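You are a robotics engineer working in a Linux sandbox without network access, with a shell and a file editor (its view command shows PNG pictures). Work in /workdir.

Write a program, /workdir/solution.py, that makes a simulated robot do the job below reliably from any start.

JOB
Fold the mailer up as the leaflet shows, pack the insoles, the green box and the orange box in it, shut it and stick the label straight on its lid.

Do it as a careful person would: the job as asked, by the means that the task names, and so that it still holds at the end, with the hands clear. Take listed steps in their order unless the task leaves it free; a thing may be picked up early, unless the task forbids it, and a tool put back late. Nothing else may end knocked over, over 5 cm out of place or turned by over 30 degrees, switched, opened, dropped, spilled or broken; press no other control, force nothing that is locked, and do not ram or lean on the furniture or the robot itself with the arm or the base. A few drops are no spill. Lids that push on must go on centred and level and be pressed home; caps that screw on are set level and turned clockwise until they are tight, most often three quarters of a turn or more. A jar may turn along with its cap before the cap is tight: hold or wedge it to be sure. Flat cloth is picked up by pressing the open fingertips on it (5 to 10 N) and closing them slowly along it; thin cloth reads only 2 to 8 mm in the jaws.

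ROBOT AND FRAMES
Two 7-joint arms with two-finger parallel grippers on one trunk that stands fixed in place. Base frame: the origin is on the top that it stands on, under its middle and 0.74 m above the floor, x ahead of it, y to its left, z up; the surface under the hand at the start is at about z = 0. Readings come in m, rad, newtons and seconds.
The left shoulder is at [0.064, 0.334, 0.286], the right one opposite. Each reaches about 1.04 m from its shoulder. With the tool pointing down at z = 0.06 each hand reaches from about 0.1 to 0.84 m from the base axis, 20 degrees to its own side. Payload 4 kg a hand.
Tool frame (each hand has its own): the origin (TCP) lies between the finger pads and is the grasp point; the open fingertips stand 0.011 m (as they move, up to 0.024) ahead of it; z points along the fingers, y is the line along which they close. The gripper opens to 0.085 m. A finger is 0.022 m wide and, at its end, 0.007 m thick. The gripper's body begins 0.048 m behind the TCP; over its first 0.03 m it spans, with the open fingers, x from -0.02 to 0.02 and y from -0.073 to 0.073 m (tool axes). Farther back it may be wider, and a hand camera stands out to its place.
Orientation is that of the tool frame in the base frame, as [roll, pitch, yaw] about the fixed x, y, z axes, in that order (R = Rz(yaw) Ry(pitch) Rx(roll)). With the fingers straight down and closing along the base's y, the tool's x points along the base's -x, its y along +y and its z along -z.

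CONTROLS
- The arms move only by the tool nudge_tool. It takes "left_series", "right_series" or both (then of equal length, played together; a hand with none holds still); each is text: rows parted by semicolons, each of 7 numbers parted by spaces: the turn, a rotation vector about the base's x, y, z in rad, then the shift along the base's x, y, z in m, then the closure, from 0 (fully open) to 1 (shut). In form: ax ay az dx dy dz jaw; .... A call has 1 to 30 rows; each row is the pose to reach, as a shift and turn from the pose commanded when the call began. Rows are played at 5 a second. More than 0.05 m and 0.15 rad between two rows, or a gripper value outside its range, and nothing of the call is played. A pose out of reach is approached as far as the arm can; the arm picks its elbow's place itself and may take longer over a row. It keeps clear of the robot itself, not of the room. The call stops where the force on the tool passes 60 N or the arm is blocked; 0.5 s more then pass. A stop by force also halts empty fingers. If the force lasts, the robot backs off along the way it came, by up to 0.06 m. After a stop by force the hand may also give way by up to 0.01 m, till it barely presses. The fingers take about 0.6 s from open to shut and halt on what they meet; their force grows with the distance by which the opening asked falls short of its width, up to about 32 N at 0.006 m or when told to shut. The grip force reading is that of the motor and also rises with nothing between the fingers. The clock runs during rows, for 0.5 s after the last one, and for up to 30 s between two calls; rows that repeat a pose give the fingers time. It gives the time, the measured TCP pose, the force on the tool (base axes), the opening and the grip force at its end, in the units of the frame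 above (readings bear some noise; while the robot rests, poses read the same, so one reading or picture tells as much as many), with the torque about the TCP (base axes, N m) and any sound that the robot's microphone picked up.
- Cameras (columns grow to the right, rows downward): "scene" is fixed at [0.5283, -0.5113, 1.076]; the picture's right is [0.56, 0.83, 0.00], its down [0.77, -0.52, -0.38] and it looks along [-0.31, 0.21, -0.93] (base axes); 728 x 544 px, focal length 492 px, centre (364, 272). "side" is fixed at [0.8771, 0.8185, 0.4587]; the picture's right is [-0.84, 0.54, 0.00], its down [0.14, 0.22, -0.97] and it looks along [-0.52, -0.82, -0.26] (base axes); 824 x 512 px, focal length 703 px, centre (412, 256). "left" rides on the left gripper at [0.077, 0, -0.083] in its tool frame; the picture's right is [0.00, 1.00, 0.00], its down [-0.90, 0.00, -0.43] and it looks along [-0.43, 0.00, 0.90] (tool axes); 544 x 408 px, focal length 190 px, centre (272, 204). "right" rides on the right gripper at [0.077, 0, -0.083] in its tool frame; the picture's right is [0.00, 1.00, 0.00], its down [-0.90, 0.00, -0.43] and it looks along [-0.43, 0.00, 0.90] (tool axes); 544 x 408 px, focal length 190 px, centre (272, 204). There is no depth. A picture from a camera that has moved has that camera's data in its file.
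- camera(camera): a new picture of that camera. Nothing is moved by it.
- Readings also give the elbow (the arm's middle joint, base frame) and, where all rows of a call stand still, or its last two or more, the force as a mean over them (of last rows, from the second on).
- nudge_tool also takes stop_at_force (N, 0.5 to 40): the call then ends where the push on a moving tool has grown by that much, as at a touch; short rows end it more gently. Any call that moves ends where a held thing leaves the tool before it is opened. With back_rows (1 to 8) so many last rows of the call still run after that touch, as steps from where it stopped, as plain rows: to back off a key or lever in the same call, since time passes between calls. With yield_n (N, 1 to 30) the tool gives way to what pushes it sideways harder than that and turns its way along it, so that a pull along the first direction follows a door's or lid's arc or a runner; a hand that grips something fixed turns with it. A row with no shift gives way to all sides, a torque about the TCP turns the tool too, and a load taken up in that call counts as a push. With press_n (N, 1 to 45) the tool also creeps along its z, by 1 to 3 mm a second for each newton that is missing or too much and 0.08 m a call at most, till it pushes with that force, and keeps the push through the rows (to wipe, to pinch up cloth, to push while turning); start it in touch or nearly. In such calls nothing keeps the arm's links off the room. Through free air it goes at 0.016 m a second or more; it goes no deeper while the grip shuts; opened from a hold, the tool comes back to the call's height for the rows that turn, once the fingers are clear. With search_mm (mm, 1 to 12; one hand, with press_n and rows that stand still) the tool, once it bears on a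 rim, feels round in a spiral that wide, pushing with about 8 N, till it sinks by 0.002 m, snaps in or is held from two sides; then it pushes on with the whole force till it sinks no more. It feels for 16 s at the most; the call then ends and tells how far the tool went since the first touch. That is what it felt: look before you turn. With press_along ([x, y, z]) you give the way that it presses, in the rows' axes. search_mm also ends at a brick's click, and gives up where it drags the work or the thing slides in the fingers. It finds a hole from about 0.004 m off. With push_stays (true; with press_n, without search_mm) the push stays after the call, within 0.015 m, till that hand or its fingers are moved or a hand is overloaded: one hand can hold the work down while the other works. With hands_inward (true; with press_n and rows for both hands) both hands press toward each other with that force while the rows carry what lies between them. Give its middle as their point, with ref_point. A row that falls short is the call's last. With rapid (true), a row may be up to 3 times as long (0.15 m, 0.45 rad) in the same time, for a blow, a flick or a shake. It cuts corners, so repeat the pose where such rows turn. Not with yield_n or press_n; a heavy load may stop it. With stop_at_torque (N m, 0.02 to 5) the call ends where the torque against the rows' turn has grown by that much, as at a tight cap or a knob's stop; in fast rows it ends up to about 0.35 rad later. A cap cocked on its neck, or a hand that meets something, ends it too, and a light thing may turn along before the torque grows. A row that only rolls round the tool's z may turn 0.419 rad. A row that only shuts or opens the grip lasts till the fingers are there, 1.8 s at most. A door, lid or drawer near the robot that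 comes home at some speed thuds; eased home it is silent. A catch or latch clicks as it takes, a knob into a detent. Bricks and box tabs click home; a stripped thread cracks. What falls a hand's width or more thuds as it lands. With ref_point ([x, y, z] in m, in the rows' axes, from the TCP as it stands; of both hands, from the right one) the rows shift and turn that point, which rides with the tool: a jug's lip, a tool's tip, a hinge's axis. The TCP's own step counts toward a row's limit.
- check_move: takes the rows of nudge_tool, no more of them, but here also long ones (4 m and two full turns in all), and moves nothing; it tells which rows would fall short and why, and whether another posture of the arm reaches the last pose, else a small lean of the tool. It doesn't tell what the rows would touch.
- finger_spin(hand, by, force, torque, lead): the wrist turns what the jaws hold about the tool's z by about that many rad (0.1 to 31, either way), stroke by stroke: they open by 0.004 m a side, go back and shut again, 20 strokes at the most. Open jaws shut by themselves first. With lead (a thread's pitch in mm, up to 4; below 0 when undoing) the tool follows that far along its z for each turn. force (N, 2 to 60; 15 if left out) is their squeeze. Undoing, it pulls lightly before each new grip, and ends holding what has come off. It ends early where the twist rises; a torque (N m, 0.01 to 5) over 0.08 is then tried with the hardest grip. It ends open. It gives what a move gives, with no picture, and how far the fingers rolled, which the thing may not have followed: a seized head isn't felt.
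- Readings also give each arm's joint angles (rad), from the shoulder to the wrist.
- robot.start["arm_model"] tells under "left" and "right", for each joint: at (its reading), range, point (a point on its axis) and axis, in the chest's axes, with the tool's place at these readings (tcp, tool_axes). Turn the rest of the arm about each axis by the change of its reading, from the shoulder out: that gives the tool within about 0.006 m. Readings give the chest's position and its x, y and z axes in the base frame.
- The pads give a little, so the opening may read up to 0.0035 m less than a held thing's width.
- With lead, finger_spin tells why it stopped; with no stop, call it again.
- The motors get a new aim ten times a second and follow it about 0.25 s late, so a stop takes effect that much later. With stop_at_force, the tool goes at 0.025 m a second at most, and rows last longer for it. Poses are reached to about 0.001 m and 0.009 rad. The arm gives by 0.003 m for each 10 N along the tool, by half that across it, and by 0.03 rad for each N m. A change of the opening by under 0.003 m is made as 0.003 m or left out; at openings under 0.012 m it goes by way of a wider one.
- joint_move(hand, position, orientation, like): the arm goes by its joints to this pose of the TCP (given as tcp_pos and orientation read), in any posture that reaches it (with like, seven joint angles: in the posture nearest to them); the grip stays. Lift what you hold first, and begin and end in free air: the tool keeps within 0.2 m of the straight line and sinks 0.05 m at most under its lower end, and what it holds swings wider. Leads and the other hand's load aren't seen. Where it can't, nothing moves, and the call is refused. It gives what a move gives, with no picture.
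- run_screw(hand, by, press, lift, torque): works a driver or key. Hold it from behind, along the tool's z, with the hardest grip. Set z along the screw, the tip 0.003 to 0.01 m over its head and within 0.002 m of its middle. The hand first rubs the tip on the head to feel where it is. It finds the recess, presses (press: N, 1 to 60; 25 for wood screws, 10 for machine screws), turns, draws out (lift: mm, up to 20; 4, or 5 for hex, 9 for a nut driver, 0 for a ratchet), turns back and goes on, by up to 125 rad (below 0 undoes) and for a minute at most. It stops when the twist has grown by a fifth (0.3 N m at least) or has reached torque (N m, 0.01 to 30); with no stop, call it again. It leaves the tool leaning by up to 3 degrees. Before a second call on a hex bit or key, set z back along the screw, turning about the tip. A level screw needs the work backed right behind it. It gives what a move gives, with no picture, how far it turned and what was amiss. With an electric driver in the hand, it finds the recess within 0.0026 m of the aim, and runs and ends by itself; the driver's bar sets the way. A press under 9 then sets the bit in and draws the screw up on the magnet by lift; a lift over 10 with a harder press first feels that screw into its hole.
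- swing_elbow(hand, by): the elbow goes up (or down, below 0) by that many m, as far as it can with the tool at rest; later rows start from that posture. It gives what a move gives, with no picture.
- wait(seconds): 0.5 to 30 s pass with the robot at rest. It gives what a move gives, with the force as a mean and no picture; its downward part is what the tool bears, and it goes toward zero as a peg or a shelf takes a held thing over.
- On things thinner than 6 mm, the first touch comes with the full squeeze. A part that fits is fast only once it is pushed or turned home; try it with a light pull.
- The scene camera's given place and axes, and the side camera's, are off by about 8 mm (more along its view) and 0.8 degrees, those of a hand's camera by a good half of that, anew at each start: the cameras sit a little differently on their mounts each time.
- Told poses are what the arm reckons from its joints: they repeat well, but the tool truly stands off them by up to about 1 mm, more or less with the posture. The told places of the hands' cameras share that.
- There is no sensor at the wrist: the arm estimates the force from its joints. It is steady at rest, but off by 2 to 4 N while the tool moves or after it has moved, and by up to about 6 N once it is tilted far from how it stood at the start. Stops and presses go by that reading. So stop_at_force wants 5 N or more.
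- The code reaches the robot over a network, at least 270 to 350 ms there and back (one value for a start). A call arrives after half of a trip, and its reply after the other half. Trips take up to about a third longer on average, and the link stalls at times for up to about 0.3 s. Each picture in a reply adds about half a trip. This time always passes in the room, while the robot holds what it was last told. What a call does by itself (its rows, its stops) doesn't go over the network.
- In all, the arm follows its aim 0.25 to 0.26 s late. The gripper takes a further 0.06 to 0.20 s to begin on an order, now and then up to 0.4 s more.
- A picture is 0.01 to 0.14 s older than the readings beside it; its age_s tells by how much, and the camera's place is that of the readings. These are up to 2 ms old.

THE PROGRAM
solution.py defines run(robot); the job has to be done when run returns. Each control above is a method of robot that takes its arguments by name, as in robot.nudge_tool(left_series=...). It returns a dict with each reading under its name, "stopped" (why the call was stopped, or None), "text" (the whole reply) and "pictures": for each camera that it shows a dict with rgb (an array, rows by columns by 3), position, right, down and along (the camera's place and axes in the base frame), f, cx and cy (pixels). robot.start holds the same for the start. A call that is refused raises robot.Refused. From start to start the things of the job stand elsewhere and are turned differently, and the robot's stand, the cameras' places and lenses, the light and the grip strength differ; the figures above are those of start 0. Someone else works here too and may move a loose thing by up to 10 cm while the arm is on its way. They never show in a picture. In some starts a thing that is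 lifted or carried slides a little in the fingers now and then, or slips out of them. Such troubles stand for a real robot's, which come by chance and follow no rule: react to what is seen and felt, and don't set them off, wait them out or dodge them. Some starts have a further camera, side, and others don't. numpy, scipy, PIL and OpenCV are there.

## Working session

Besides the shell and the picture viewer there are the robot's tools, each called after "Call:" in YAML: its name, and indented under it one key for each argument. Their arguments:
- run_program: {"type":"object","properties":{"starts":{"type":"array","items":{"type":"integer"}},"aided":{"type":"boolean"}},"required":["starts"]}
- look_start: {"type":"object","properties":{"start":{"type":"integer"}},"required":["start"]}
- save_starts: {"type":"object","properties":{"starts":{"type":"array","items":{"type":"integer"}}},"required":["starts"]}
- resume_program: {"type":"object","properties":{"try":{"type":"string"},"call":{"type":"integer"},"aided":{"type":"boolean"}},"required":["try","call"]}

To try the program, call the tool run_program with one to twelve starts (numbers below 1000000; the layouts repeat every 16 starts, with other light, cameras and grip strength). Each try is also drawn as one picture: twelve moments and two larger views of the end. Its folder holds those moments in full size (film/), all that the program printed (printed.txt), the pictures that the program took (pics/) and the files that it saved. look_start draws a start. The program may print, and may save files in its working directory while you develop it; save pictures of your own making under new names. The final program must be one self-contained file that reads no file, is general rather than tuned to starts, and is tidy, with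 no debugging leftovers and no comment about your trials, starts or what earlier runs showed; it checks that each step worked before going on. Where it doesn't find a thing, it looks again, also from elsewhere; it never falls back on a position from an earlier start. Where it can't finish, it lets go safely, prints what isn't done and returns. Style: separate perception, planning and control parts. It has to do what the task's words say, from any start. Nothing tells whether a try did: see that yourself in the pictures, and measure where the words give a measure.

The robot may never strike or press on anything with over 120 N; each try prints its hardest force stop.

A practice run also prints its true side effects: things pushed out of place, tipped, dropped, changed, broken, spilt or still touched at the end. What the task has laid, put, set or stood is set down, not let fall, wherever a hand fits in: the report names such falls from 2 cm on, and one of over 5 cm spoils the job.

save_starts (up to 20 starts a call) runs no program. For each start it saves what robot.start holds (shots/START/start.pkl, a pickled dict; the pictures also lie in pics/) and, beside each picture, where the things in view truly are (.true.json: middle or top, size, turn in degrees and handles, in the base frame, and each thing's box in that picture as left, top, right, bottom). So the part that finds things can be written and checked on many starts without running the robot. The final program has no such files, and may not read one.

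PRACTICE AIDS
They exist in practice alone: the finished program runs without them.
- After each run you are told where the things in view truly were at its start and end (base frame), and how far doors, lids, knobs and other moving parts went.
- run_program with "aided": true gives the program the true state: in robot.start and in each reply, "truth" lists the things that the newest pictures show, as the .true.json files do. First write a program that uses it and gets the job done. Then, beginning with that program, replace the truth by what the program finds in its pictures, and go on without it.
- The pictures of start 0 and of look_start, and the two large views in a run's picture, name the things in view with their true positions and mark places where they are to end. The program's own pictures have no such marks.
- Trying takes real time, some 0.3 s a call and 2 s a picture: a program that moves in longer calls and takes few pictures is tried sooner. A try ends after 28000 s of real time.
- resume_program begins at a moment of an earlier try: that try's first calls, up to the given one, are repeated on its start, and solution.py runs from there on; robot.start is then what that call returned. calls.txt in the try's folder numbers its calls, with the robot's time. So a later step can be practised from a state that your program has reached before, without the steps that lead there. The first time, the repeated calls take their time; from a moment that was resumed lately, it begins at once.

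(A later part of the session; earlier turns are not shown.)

View /workdir/v/b.png

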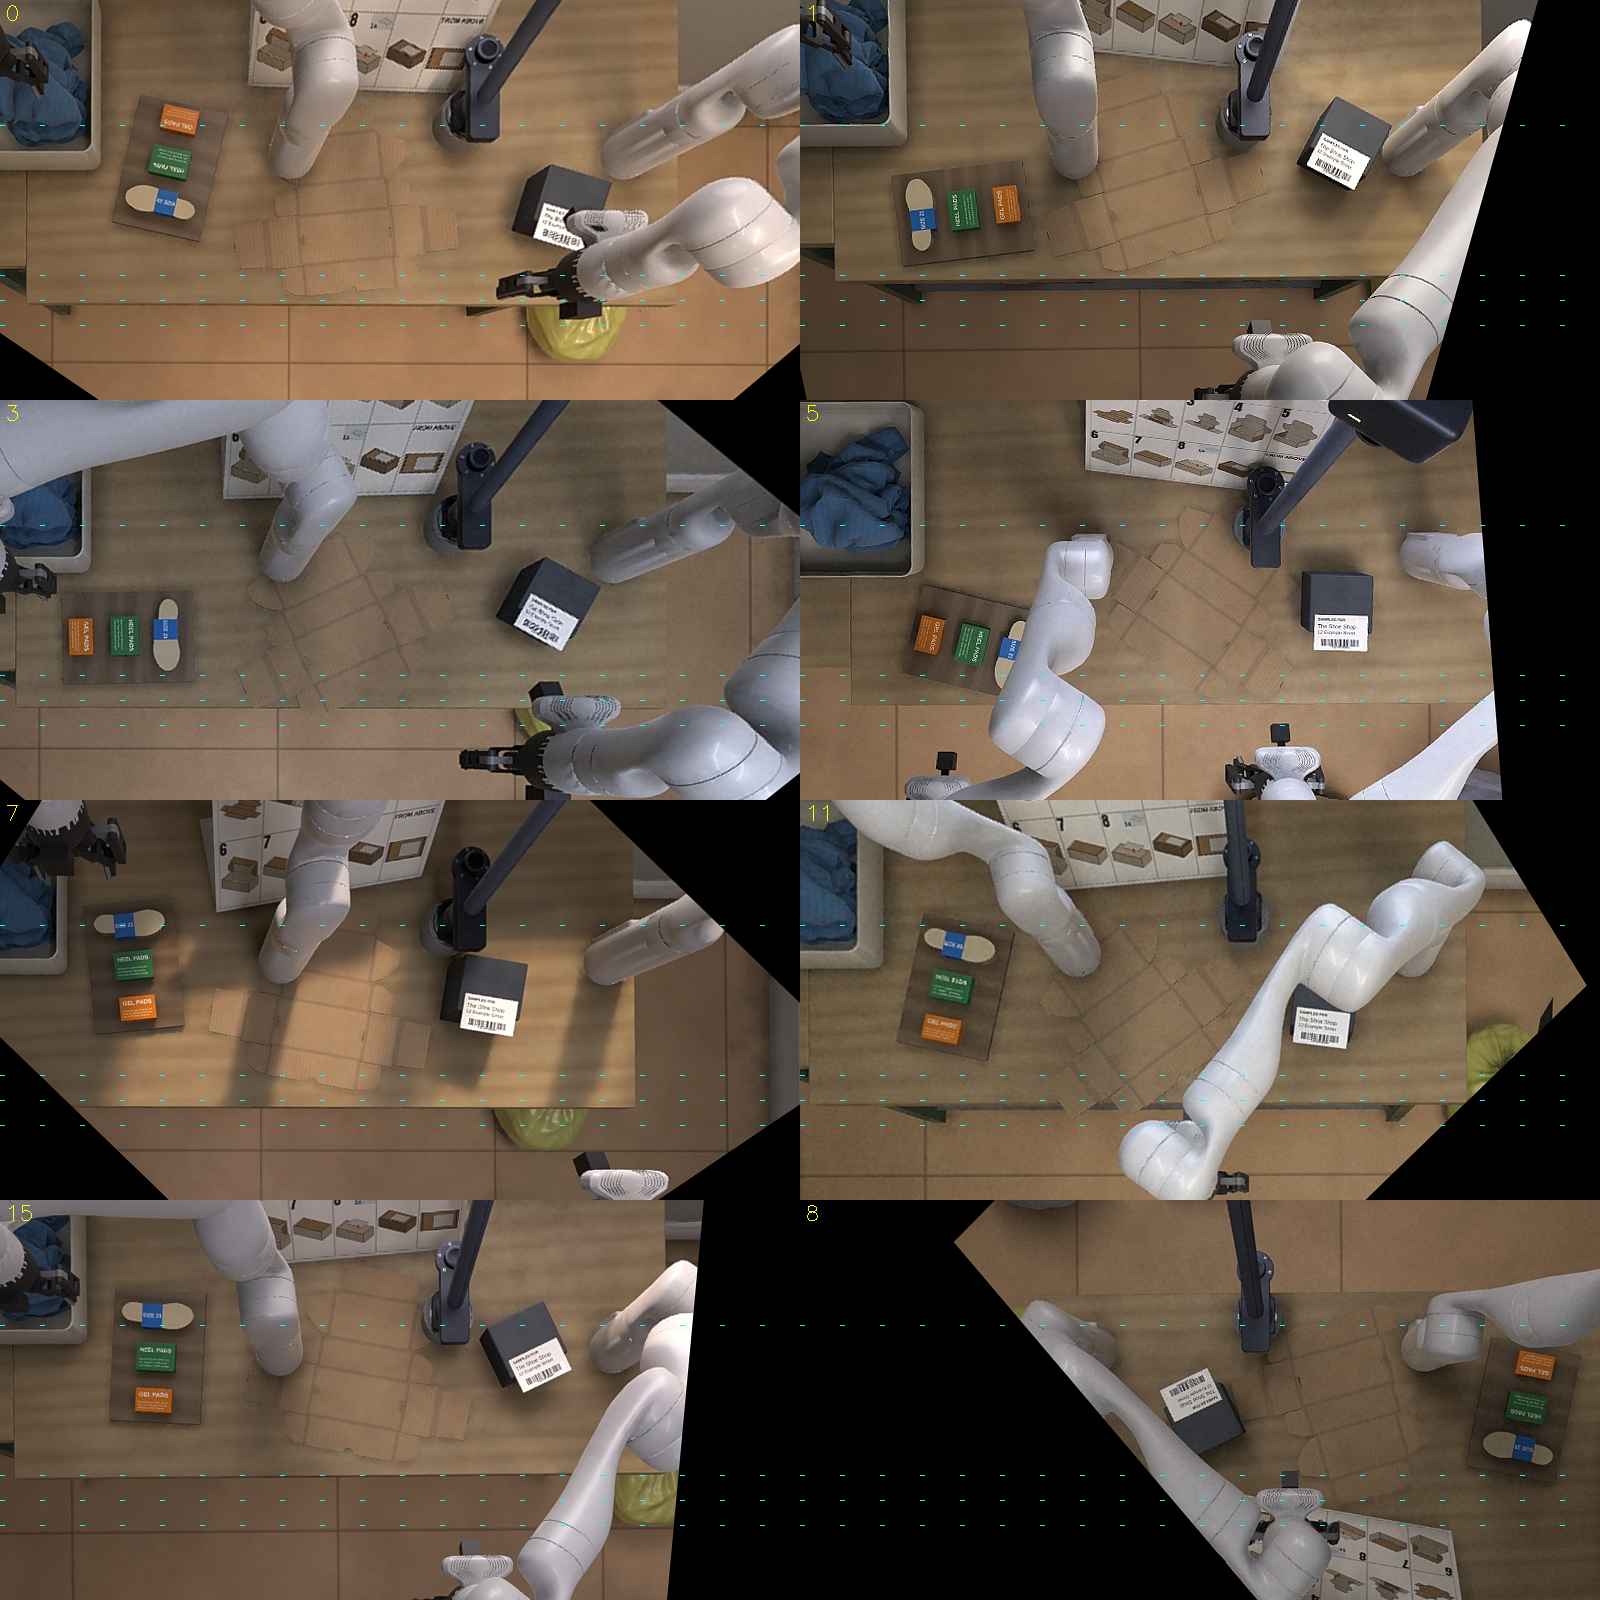

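View /workdir/v/a.png

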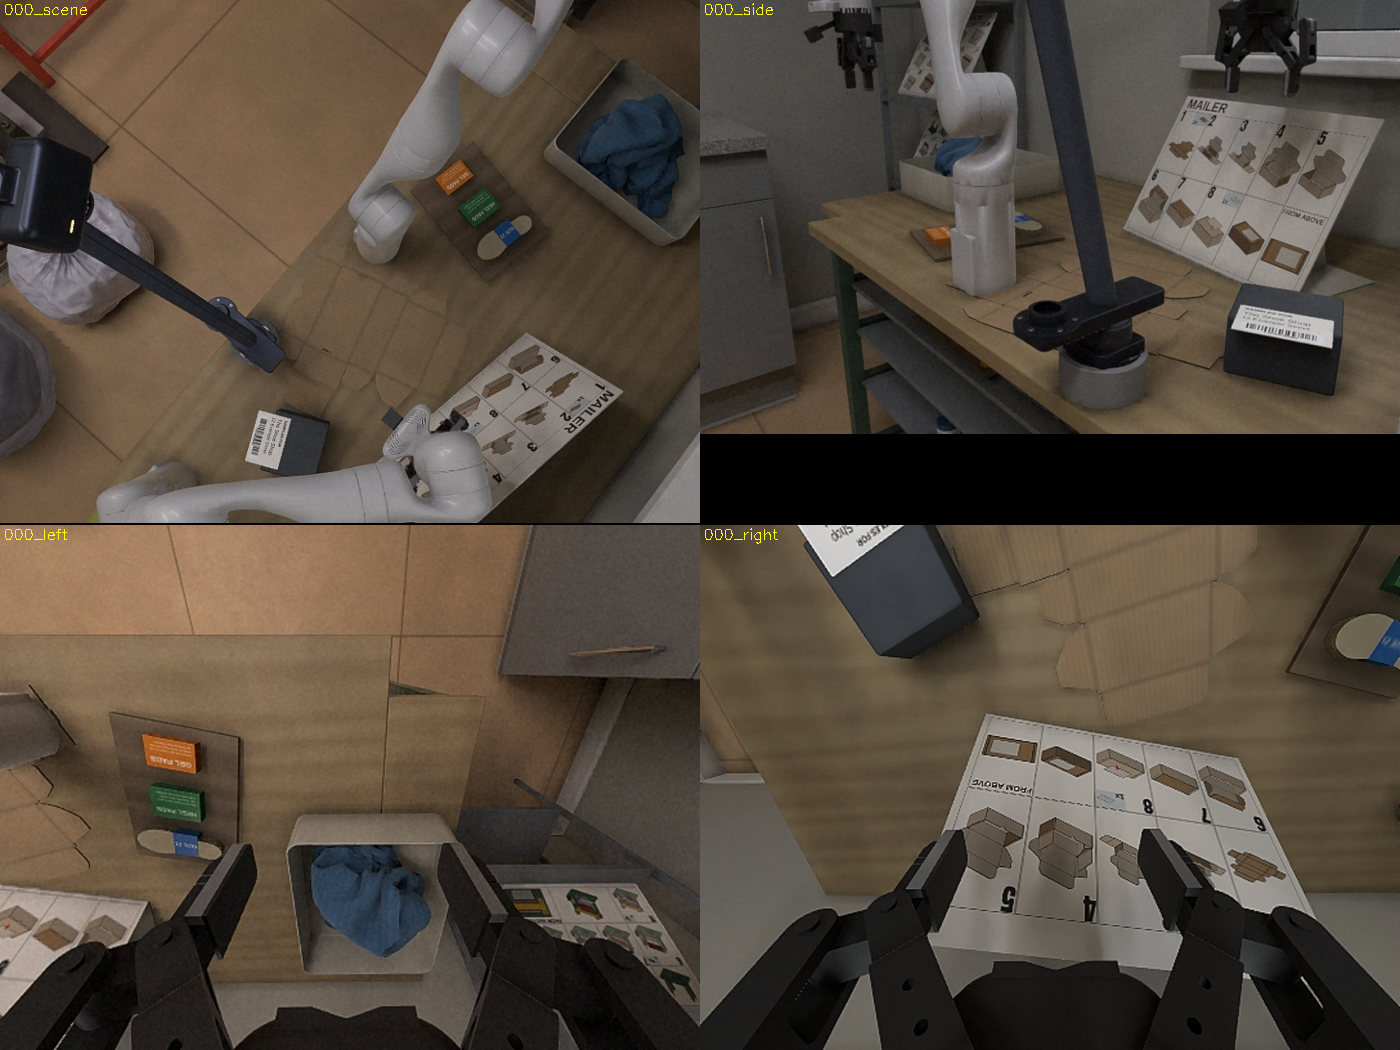

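```bash
cd /workdir && cat src/a_geom.py src/b_kin.py src/e_rig.py && ls src dev
```

```text
import itertools

import cv2
import numpy as np
from scipy import ndimage, optimize
from scipy.spatial.transform import Rotation

# =====================================================================================
# Geometry
# =====================================================================================

HANDS = ("left", "right")
X, Y, Z = np.eye(3)
rad, deg = np.radians, np.degrees


class Trouble(Exception):
    """A step that did not work and could not be put right."""


def vec(*values):
    return np.array(values, float)


def mm(*values):
    return vec(*values) / 1000


def unit(v):
    return np.asarray(v, float) / np.linalg.norm(v)


def wrap(angle, period=2 * np.pi):
    return (angle + period / 2) % period - period / 2


def turn(axis, angle):
    """The matrix of a turn about a unit axis."""
    x, y, z = axis
    k = np.array([[0, -z, y], [z, 0, -x], [-y, x, 0]])
    return np.eye(3) + np.sin(angle) * k + (1 - np.cos(angle)) * k @ k


def turn_between(start, end):
    return Rotation.from_matrix(end @ start.T).as_rotvec()


def other(hand):
    return "left" if hand == "right" else "right"


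class Place:
    """Where a thing lies on the bench: its middle and its turn about the vertical."""

    def __init__(self, x, y, yaw):
        self.origin = vec(x, y, 0)
        self.yaw = wrap(yaw)
        self.axes = turn(Z, yaw)

    def __repr__(self):
        return f"({self.origin[0]:.4f}, {self.origin[1]:.4f}, {deg(self.yaw):.1f} deg)"

    def to_base(self, points):
        return np.asarray(points) @ self.axes.T + self.origin

    def to_own(self, points):
        return (np.asarray(points) - self.origin) @ self.axes

    def carry(self, way):
        """A hand's way, given in the thing's own frame, in the base frame."""
        return [Pose(self.to_base(p.tip), self.axes @ p.axes, p.gap) if isinstance(p, Pose) else p for p in way]


ROW_TIME = 0.2
FULL_GAP = 0.085
PAD_HALF_WIDTH = 0.011
PAD_THICKNESS = 0.0075


def finger_reach(gap):
    """How far the fingertips stand ahead of the TCP: they swing on links."""
    return np.sqrt(0.0575 ** 2 - (max(gap, 0) / 2 - 0.0057) ** 2) - 0.0332


class Pose:
    """A hand: the point between its fingertips, its tool axes (columns) and its opening."""

    def __init__(self, tip, axes, gap=0.0):
        self.tip, self.axes, self.gap = np.asarray(tip, float), axes, gap

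    @classmethod
    def from_tcp(cls, tcp, axes, gap):
        return cls(tcp + axes[:, 2] * finger_reach(gap), axes, gap)

    @property
    def tcp(self):
        return self.tip - self.axes[:, 2] * finger_reach(self.gap)

    def shifted(self, by):
        return Pose(self.tip + by, self.axes, self.gap)

    def backed(self, distance):
        return self.shifted(-distance * self.axes[:, 2])

    def at_height(self, z):
        return self.shifted((z - self.tip[2]) * Z)

    def opened(self, gap):
        return Pose(self.tip, self.axes, gap)

    def toward(self, end, share):
        swing = Rotation.from_rotvec(share * turn_between(self.axes, end.axes)).as_matrix()
        return Pose(self.tip + share * (end.tip - self.tip), swing @ self.axes,
                    self.gap + share * (end.gap - self.gap))

    def steps_to(self, end, step, twist):
        return max(1, int(np.ceil(max(np.linalg.norm(end.tcp - self.tcp) / step,
                                      np.linalg.norm(end.tip - self.tip) / step,
                                      np.linalg.norm(turn_between(self.axes, end.axes)) / twist) - 1e-6)))


def leaning(toward_x, toward_y, camera):
    """Tool axes with the fingers down, the wrist leaning by so many degrees toward x and y,
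    and the camera on the given side."""
    z = -unit(vec(np.tan(rad(toward_x)), np.tan(rad(toward_y)), 1))
    x = unit(camera - z * (camera @ z))
    return np.column_stack([x, np.cross(z, x), z])




def rows_along(start, way, speed):
    """One pose a row along a way: a list of poses, in which a number sets the speed from there on."""
    rows = []
    for goal in way:
        if not isinstance(goal, Pose):
            speed = goal
            continue
        steps = start.steps_to(goal, speed * ROW_TIME, 0.145)
        rows += [start.toward(goal, (k + 1) / steps) for k in range(steps)]
        start = goal
    return rows


NEAREST_WRIST = 0.25


class Arm:
    """The kinematics of one arm, from the model that the robot gives."""

    def __init__(self, model, chest):
        self.limits = np.array(model["range"])
        self.zero = np.array(model["at"])
        self.points = np.array(model["point"]) + chest
        self.axes = np.array([unit(a) for a in model["axis"]])
        self.tcp = np.array(model["tcp"]) + chest
        self.tool = Rotation.from_matrix(np.array(model["tool_axes"]).T).as_matrix()
        self.tcp, self.tool, self.points, self.axes = self.forward(np.zeros(7))
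        self.zero = np.zeros(7)
        self.signs = np.sign(self.axes.sum(axis=1))
        self.shoulder = vec(*self.points[0, :2], self.points[1, 2])
        self.upper, self.lower, self.hand = np.diff([*self.points[1::2, 2], self.tcp[2]])

    def forward(self, joints):
        """The TCP, the tool axes, and a point and the axis of each joint."""
        axes, shift, points, directions = np.eye(3), np.zeros(3), [], []
        for point, axis, angle in zip(self.points, self.axes, joints - self.zero):
            points.append(axes @ point + shift)
            directions.append(axes @ axis)
            axes = axes @ turn(axis, angle)
            shift = points[-1] - axes @ point
        return axes @ self.tcp + shift, axes @ self.tool, np.array(points), np.array(directions)

    def wrist(self, pose):
        return pose.tcp - self.hand * pose.axes[:, 2]

    def posture(self, pose, swivel):
        """The joints and the elbow for a pose with the elbow swung out by an angle; None if out of reach."""
        reach = self.wrist(pose) - self.shoulder
        length = np.linalg.norm(reach)
        bend = (length ** 2 - self.upper ** 2 - self.lower ** 2) / (2 * self.upper * self.lower)
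        if abs(bend) > 0.999:
            return None
        line = reach / length
        along = (self.upper ** 2 - self.lower ** 2 + length ** 2) / (2 * length)
        elbow = along * line + np.sqrt(self.upper ** 2 - along ** 2) * (turn(line, swivel) @ unit(Z - line * line[2]))
        angles = [np.arctan2(elbow[1], elbow[0]), np.arccos(np.clip(elbow[2] / self.upper, -1, 1))]
        frame = turn(Z, angles[0]) @ turn(Y, angles[1])
        forearm = frame.T @ (reach - elbow)
        angles += [np.arctan2(forearm[1], forearm[0]), np.arccos(bend)]
        rest = (frame @ turn(Z, angles[2]) @ turn(Y, angles[3])).T @ pose.axes @ self.tool.T
        angles += [np.arctan2(rest[1, 2], rest[0, 2]), np.arccos(np.clip(rest[2, 2], -1, 1)),
                   np.arctan2(rest[2, 1], -rest[2, 0])]
        return np.array(angles) * self.signs, self.shoulder + elbow

    def follow(self, joints, pose):
        """The joints after a short straight move to a pose, made with the least joint motion."""
        for _ in range(3):
            tcp, tool, points, axes = self.forward(joints)
            jacobian = np.vstack([np.cross(axes, tcp - points).T, axes.T])
            error = np.concatenate([pose.tcp - tcp, turn_between(tool, pose.axes)])
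            joints = joints + jacobian.T @ np.linalg.solve(jacobian @ jacobian.T + 1e-4 * np.eye(6), error)
        return joints



    def roll(self, pose):
        """How far the camera is turned from facing away from the shoulder; the wrist cannot pass half a turn."""
        outward = self.wrist(pose) - self.shoulder
        upright = Rotation.align_vectors([-Z], [pose.axes[:, 2]])[0].apply(pose.axes[:, 0])
        return wrap(np.arctan2(upright[1], upright[0]) - np.arctan2(outward[1], outward[0]))

    def slack(self, pose):
        """By how much the wrist is farther from the shoulder than the folded elbow demands."""
        return np.linalg.norm(self.wrist(pose) - self.shoulder) - NEAREST_WRIST

    def free_way(self, start, end, speed):
        """Rows through free air that roll the wrist the possible way round and keep it off the shoulder."""
        middle = start.toward(end, 0.5)
        if abs(wrap(self.roll(middle) - (self.roll(start) + self.roll(end)) / 2)) > np.pi / 2:
            middle = Pose(middle.tip, middle.axes @ turn(Z, np.pi), middle.gap)
        rows = rows_along(start, [middle, end], 0.85 * speed)
        for k, pose in enumerate(rows[:-1]):
            outward = self.wrist(pose) - self.shoulder
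            needed = np.sqrt(max((NEAREST_WRIST + 0.01) ** 2 - outward[2] ** 2, 0.18 ** 2))
            outward[2] = 0
            rows[k] = pose.shifted(unit(outward) * max(0, needed - np.linalg.norm(outward)))
        return rows_along(start, rows, speed)


# =====================================================================================
# Control
# =====================================================================================

MAX_ROWS = 30


class Rig:
    """The two arms: moves from pose to pose, and the newest readings."""

    def __init__(self, robot):
        self.robot = robot
        self.reading = robot.start
        chest = vec(*robot.start["chest position"])
        self.arms = {hand: Arm(robot.start["arm_model"][hand], chest) for hand in HANDS}
        self.aim = {hand: self.pose(hand) for hand in HANDS}

    def read(self, hand, name):
        return np.array(self.reading[f"{hand}_{name}"], float)

    def pose(self, hand):
        axes = Rotation.from_euler("xyz", self.read(hand, "orientation")).as_matrix()
        return Pose.from_tcp(self.read(hand, "tcp_pos"), axes, min(self.read(hand, "width"), FULL_GAP))

    def settle(self, hand):
        """Takes the measured pose for the commanded one; right for a hand that bears on nothing."""
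        now = self.pose(hand)
        self.aim[hand] = Pose.from_tcp(now.tcp, now.axes, self.aim[hand].gap)

    def look(self, camera):
        return self.robot.camera(camera=camera)["pictures"][camera]

    def wait(self, seconds):
        self.reading = self.robot.wait(seconds=seconds)

    def play(self, rows, **options):
        """Plays lists of poses, one pose a row. Returns why the robot stopped, or None."""
        count = max(map(len, rows.values()))
        rows = {hand: poses + poses[-1:] * (count - len(poses)) for hand, poses in rows.items()}
        for first in range(0, count, MAX_ROWS):
            part = {hand: poses[first:first + MAX_ROWS] for hand, poses in rows.items()}
            series = {f"{hand}_series": "; ".join(self.row(hand, pose) for pose in poses)
                      for hand, poses in part.items()}
            self.reading = self.robot.nudge_tool(**series, **options)
            stopped = self.reading["stopped"] or ("out of reach" if " short" in self.reading["text"] else None)
            for hand, poses in part.items():
                self.aim[hand] = poses[-1]
            if stopped:
                for hand in HANDS if self.reading["stopped"] else part:
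                    self.settle(hand)
                return stopped
        return None

    def row(self, hand, pose):
        aim = self.aim[hand]
        closure = np.clip(1 - pose.gap / FULL_GAP, 0, 1)
        return " ".join(f"{v:.5f}" for v in (*turn_between(aim.axes, pose.axes), *(pose.tcp - aim.tcp), closure))

    def move(self, hand, way, speed=0.24, **options):
        """Moves a hand through poses; a number among them sets the speed from there on."""
        return self.play({hand: rows_along(self.aim[hand], way, speed)}, **options)

    def travel(self, **ways):
        """Moves one hand or both through free air."""
        rows = {}
        for hand, way in ways.items():
            stops = [self.aim[hand], *way]
            rows[hand] = [row for start, end in zip(stops, way) for row in self.arms[hand].free_way(start, end, 0.245)]
        stopped = self.play(rows)
        for hand in ways:
            self.settle(hand)
        if stopped:
            raise Trouble(f"a move through free air was stopped: {stopped}")

    def repose(self, hand, pose, swivel):
        """Goes to a pose by the joints, with the elbow swung forward by an angle."""
        postures = [self.arms[hand].posture(pose, sign * swivel) for sign in (1, -1)]
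        joints = max(postures, key=lambda posture: posture[1][0])[0]
        self.reading = self.robot.joint_move(
            hand=hand, position=pose.tcp.tolist(), like=joints.tolist(),
            orientation=Rotation.from_matrix(pose.axes).as_euler("xyz").tolist())
        self.settle(hand)

    def raise_elbow(self, hand):
        self.reading = self.robot.swing_elbow(hand=hand, by=0.3)
        self.settle(hand)
dev:
b.py
b.sh
e1.py
e2.py
e3.py
e4.py
e5.py
kin.py
lay.py
lg.py
lib0.py
lib1.py
mock.py
model.py
mont.py
vis.py
x0.py
x1.py
x2.py
x3.py
x4.py

src:
a_geom.py
b_kin.py
e_rig.py
```

```bash
cd /workdir && cat dev/x2.py
```

```text
CARD=0.003
def at(x,y,z,axes,gap=0): return Pose(mm(x,y,z),axes,gap/1000)
def corner_offset(axes,direction):
    """From the middle of the shut fingertips to their edge that leads in a direction."""
    pull=direction@axes[:,:2]
    return axes[:,:2]@(np.where(abs(pull)>0.02,np.sign(pull),0)*[PAD_HALF_WIDTH,PAD_THICKNESS])
def edge_lift(hinge,out,length,axes,push,upto):
    half=-corner_offset(axes,-out)@out
    low=-corner_offset(axes,-Z)[2]
    foot=hinge+out*half+Z*(low-0.001)
    way=[Pose(foot+out*(length+0.008)+0.03*Z,axes),0.1,Pose(foot+out*(length+0.006)+0.008*Z,axes),0.03,Pose(foot+out*(length+0.004),axes)]
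    way+=[Pose(foot+out*(length-push),axes)]*2
    for a in rad(np.arange(5,upto+1,5)):
        way+=[length*0.45,Pose(foot+(length-push)*(out*np.cos(a)+Z*np.sin(a)),axes)]
    way+=[0.12,way[-1].shifted(0.03*(out*np.cos(a)+Z*np.sin(a)))]
    return way
def against(hinge,out,up,radius,angle,axes):
    """shut fingertips behind a panel"""
    a=rad(angle); ahead=up*np.cos(a)-out*np.sin(a)
    point=hinge+radius*(out*np.cos(a)+up*np.sin(a))-ahead*CARD/2
    offset=corner_offset(axes,ahead); side=np.cross(out,up)
    return Pose(point-offset+side*(side@offset),axes)
class Job:
    def __init__(self,robot):
        self.s=Spy(robot); self.rig=self.s.attach(Rig(self.s)); self.locate()
    def locate(self,cam=None):
        if cam: self.rig.look(cam)
        if type(self.s.r).__name__!='Mock' or not hasattr(self,'M'): self.M=self.s.place()
    def travel(self,**ways): self.rig.travel(**{h:self.M.carry(w) for h,w in ways.items()})
    def stroke(self,hand,way,speed=0.1):
        stopped=self.rig.move(hand,self.M.carry(way),speed)
        if stopped and 'left the tool' in stopped: return self.stroke(hand,way[-1:],speed)
        if stopped: raise Trouble(stopped)
    def own(self,hand):
        a=self.rig.aim[hand]; return Pose(self.M.to_own(a.tip),self.M.axes.T@a.axes,a.gap)
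    def hold(self,hand,pose,force,slant=-0.5):
        touch=pose.shifted((abs(pose.axes[2,0])*PAD_HALF_WIDTH+0.001)*Z); sink=force/3300
        press=-Z+slant*pose.axes[:,2]*[1,1,0]
        self.stroke(hand,[0.2,touch.shifted(0.012*Z),0.04,touch,touch.shifted(sink*press)])
        felt=self.rig.read(hand,'force')[2]
        if felt<force-4: self.stroke(hand,[touch.shifted(min(sink*force/max(felt,1),force/1600)*press)],0.04)
    def crease(self,hand,pose):
        self.stroke(hand,[pose.shifted(-0.004*Z)],0.05)
        lag=self.M.to_own(self.rig.pose(hand).tip)-pose.tip
        self.stroke(hand,[pose.shifted(-0.004*Z-1.3*lag*Z)],0.05)
        self.rig.wait(6)
    def up(self,hand,z): return self.own(hand).at_height(z)
    def front(self):
        H=at(20,28,3,leaning(35,0,-Y)); hinge=mm(22,-49,0)
        lift=edge_lift(hinge,-Y,0.06,leaning(0,0,-Y),0.008,60)
        self.travel(left=[H.at_height(0.15),H.at_height(0.03)],right=[lift[0].at_height(0.12).shifted(mm(-100,-30,0)),lift[0]])
        self.locate('side'); self.hold('left',H,26)
        self.stroke('right',lift)
        W=leaning(-5,-35,-Y); W1=leaning(0,-20,-Y); hinge=mm(-25,-49,1.5)
        self.stroke('right',[0.2,at(-25,-135,45,W1),at(-25,-130,8,W1),0.08,at(-25,-110,10,W1),at(-25,-95,22,W1)]+[against(hinge,-Y,Z,r,a,W) for a,r in((60,.045),(90,.045),(115,.050),(128,.054),(135,.054))])
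        self.crease('right',against(hinge,-Y,Z,.054,135,W).shifted(mm(0,2,-14)))
        self.stroke('right',[against(hinge,-Y,Z,.05,a,W) for a in(120,90,70)]+[0.2,at(-60,-130,100,W)])
    def shift(self,goal):
        G=at(40,-55,38,leaning(0,-7,-X),40)
        self.travel(left=[self.up('left',0.1),G.at_height(0.1)],right=[at(-220,-130,120,leaning(-10,-20,-Y))])
        self.locate()
        self.stroke('left',[0.15,G,G.opened(0.02),G.opened(0),G.opened(0)])
        self.M=goal
        self.stroke('left',[G.opened(0)]); self.stroke('left',[G,G,0.2,G.at_height(0.1)])
        self.locate('side')
    def back0(self):
        self.rig.repose('left',self.M.carry([at(30,120,120,leaning(0,0,-Y))])[0],0.8)
    def back(self):
        H=at(0,140,3,leaning(0,-35,-Y))
        W=leaning(0,0,-Y)
        lift=edge_lift(mm(0,205,0),Y,0.054,W,0.007,60)
        self.travel(left=[lift[0]],right=[H.at_height(0.03)])
        self.hold('right',H,32); self.locate()
        self.stroke('left',lift[:-2]); self.stroke('left',lift[-2:])
    def unhold(self,hand):
        self.stroke(hand,[0.06,self.own(hand).shifted(0.022*Z+0.011*self.own(hand).axes[:,2]*[1,1,0])]); self.rig.settle(hand)
    def back2(self):
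        W=leaning(0,0,-Y); H=at(-182,-10,3,leaning(-22,-15,-Y))
        self.unhold('right')
        self.travel(right=[at(-60,0,40,leaning(-10,-20,-Y)),H.at_height(0.03)]); self.hold('right',H,34); self.locate()
        def chain(a): r=np.interp(a,[1.5,5.5,16,30,45,60,140],[204,202.5,200,197.5,195,194,197]); return at(-30,49+11+r*np.cos(rad(a)),r*np.sin(rad(a)),W)
        self.stroke('left',[at(-30,272,45,W),at(-30,272,6,W),0.05,chain(1.5),chain(5.5),0.1,chain(16)])
        self.stroke('left',[chain(30),chain(45)])
        self.stroke('left',[chain(60),chain(75),chain(90)])
        self.stroke('left',[chain(105),chain(120),chain(132),chain(143)])
        def on(r,a): return against(mm(-30,49,1.5),Y,Z,r/1000,a,W)
        self.stroke('left',[on(160,132),on(54,132),on(54,135)],0.15)
        self.crease('left',on(54,135).shifted(mm(0,-2,-15))); self.rig.look('side')
        self.stroke('left',[0.1,on(54,132),0.2,on(160,130)]+[chain(a) for a in(125,110,95,85)]+[at(0,100,240,W)],0.2)
    def lift_side(self,s):
        worker='left' if s>0 else 'right'; holder=other(worker)
        H=at(s*118,-5,3,leaning(-s*35,-12,-Y)); W=leaning(0,-10 if s<0 else 0,-Y)
        lift=edge_lift(mm(s*161,0,0),s*X,0.061,W,0.007,60)
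        self.travel(**{worker:[lift[0].at_height(0.12),lift[0]],holder:[H.at_height(0.09).shifted(mm(-s*100,-30,0)),H.at_height(0.03)]})
        self.hold(holder,H,32); self.locate('side')
        self.stroke(worker,lift[:-2]); self.stroke(worker,lift[-2:]); self.unhold(holder)
    def clear(self):
        self.unhold('right'); W=leaning(0,0,-Y)
        self.travel(left=[at(100,-100,250,W),at(220,-100,150,W)],right=[self.up('right',0.09)])
    def clamp(self,s):
        holder='right' if s>0 else 'left'
        H=at(-s*45,-49,3,leaning(-s*25,0,s*X),34)
        self.travel(**{holder:[self.up(holder,0.1),H.at_height(0.1)]})
        for hand in HANDS: self.rig.raise_elbow(hand)
        self.stroke(holder,[0.15,H.at_height(0.03),H.at_height(0.02).opened(0.013),0.04,H.at_height(0.004).opened(0.013)]+[H.at_height(0.004).opened(0)]*2)
        self.locate('side')
    def ears(self,s):
        worker='left' if s>0 else 'right'
        def sweep(e,lean,z,last):
            way=[at(s*127,e*y,30,leaning(s*45,lean,-Y)) for y in(86,24)]
            for a in(50,75,100,120,last-12,last):
                W=leaning(s*np.interp(a,[25,75],[45,31]),lean,-Y)
                ahead=-e*Y*np.cos(rad(a))-s*X*np.sin(rad(a)); along=s*X*np.cos(rad(a))-e*Y*np.sin(rad(a))
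                way.append(Pose(mm(s*90,e*49,np.interp(a,[25,90],[30,z]))+0.031*along-ahead*(CARD/2+corner_offset(W,ahead)@ahead),W))
            return way
        front=sweep(-1,0,20,168); back=sweep(1,-24,14,162)
        self.travel(**{worker:[back[0].at_height(0.07).shifted(mm(s*40,0,0))]})
        self.stroke(worker,back+back[-1:]*10)
        self.stroke(worker,back[-2:-5:-1]+[at(s*125,15,28,back[3].axes),at(s*150,0,45,back[2].axes)],0.15)
        self.locate(); self.travel(**{worker:[at(s*155,-86,35,front[0].axes)]})
        self.stroke(worker,front+front[-1:]*10)
        self.stroke(worker,front[-2:-5:-1]+[at(s*125,-15,28,front[3].axes),at(s*160,-10,70,front[2].axes)],0.15)
    def nudge(self,s):
        worker='left' if s>0 else 'right'; W=leaning(s*20,-18,-Y)
        self.travel(**{worker:[at(s*165,10,122,W),at(s*160,100,122,W),at(s*120,100,122,W)]})
        self.stroke(worker,[at(s*120,85,122,W),0.04,at(s*120,56,122,W),at(s*120,56,122,W),at(s*120,70,122,W),0.15,at(s*165,75,122,W)]); self.locate('side')
    def roll(self,s):
        worker='left' if s>0 else 'right'
        def Q(x,z,lean,gap):
            W=leaning(s*lean,-10,-Y); out=W[:,1]*np.sign(W[0,1]*s)
            return Pose(mm(s*x,-3,z)+out*gap/2000,W,gap/1000)
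        def polar(*ar): return [Q(96+r*np.cos(rad(a)),-1+r*np.sin(rad(a)),35,0) for a,r in ar]
        self.travel(**{worker:[Q(243,48,35,0),Q(238,8,35,0)]})
        self.stroke(worker,polar((3,116),(11,111),(26,109),(45,108),(62,108),(78,108))+[0.15]+polar((60,108),(40,106),(30,98),(32,79)),0.09)
        self.stroke(worker,polar((50,78),(70,78),(85,78),(96,78)),0.08)
        for way in ([(100,80,35,0),(100,80,35,22),(100,80,35,22)],[(88,75.5,35,22),(81.5,74,33,22),(75.7,68.8,25,22),(73,60.7,12,22),(73,51,3,22),(73,45,-2,22),(75,40,-14,22)],[(87,39,-14,0)]*3,[(87,39,-11,0),(87,39.5,-8,0),(87.5,40,-5,0),(88,40,-2,0),(89,40.5,1,0),(89,41,4,0)],[(89.5,41,0,0),(90,40,-4,0),(91,39,-8,0),(92,38,-12,0),(92.5,37,-16,0)]):
            self.stroke(worker,[Q(*b) for b in way],0.03)
        p=Q(83.5,42,0,12)
        self.stroke(worker,[self.own(worker).opened(0.04)]*2+[p.opened(0.04).shifted(0.08*Z)]); self.rig.look(other(worker)); self.locate('side')
    def unclamp(self,s,goal=None):
        holder='right' if s>0 else 'left'; H=self.own(holder).shifted(0.004*Z)
        self.stroke(holder,[H])
        if goal: self.M=goal; self.stroke(holder,[H])
        self.stroke(holder,[H.opened(0.03)]*3+[0.2,H.opened(0.03).at_height(0.1)]); self.rig.settle(holder); self.locate('side')
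def run(robot):
    j=Job(robot)
    try: exec(DO)
    except Trouble as e: print('TROUBLE',e)
    j.s.show('end')
```

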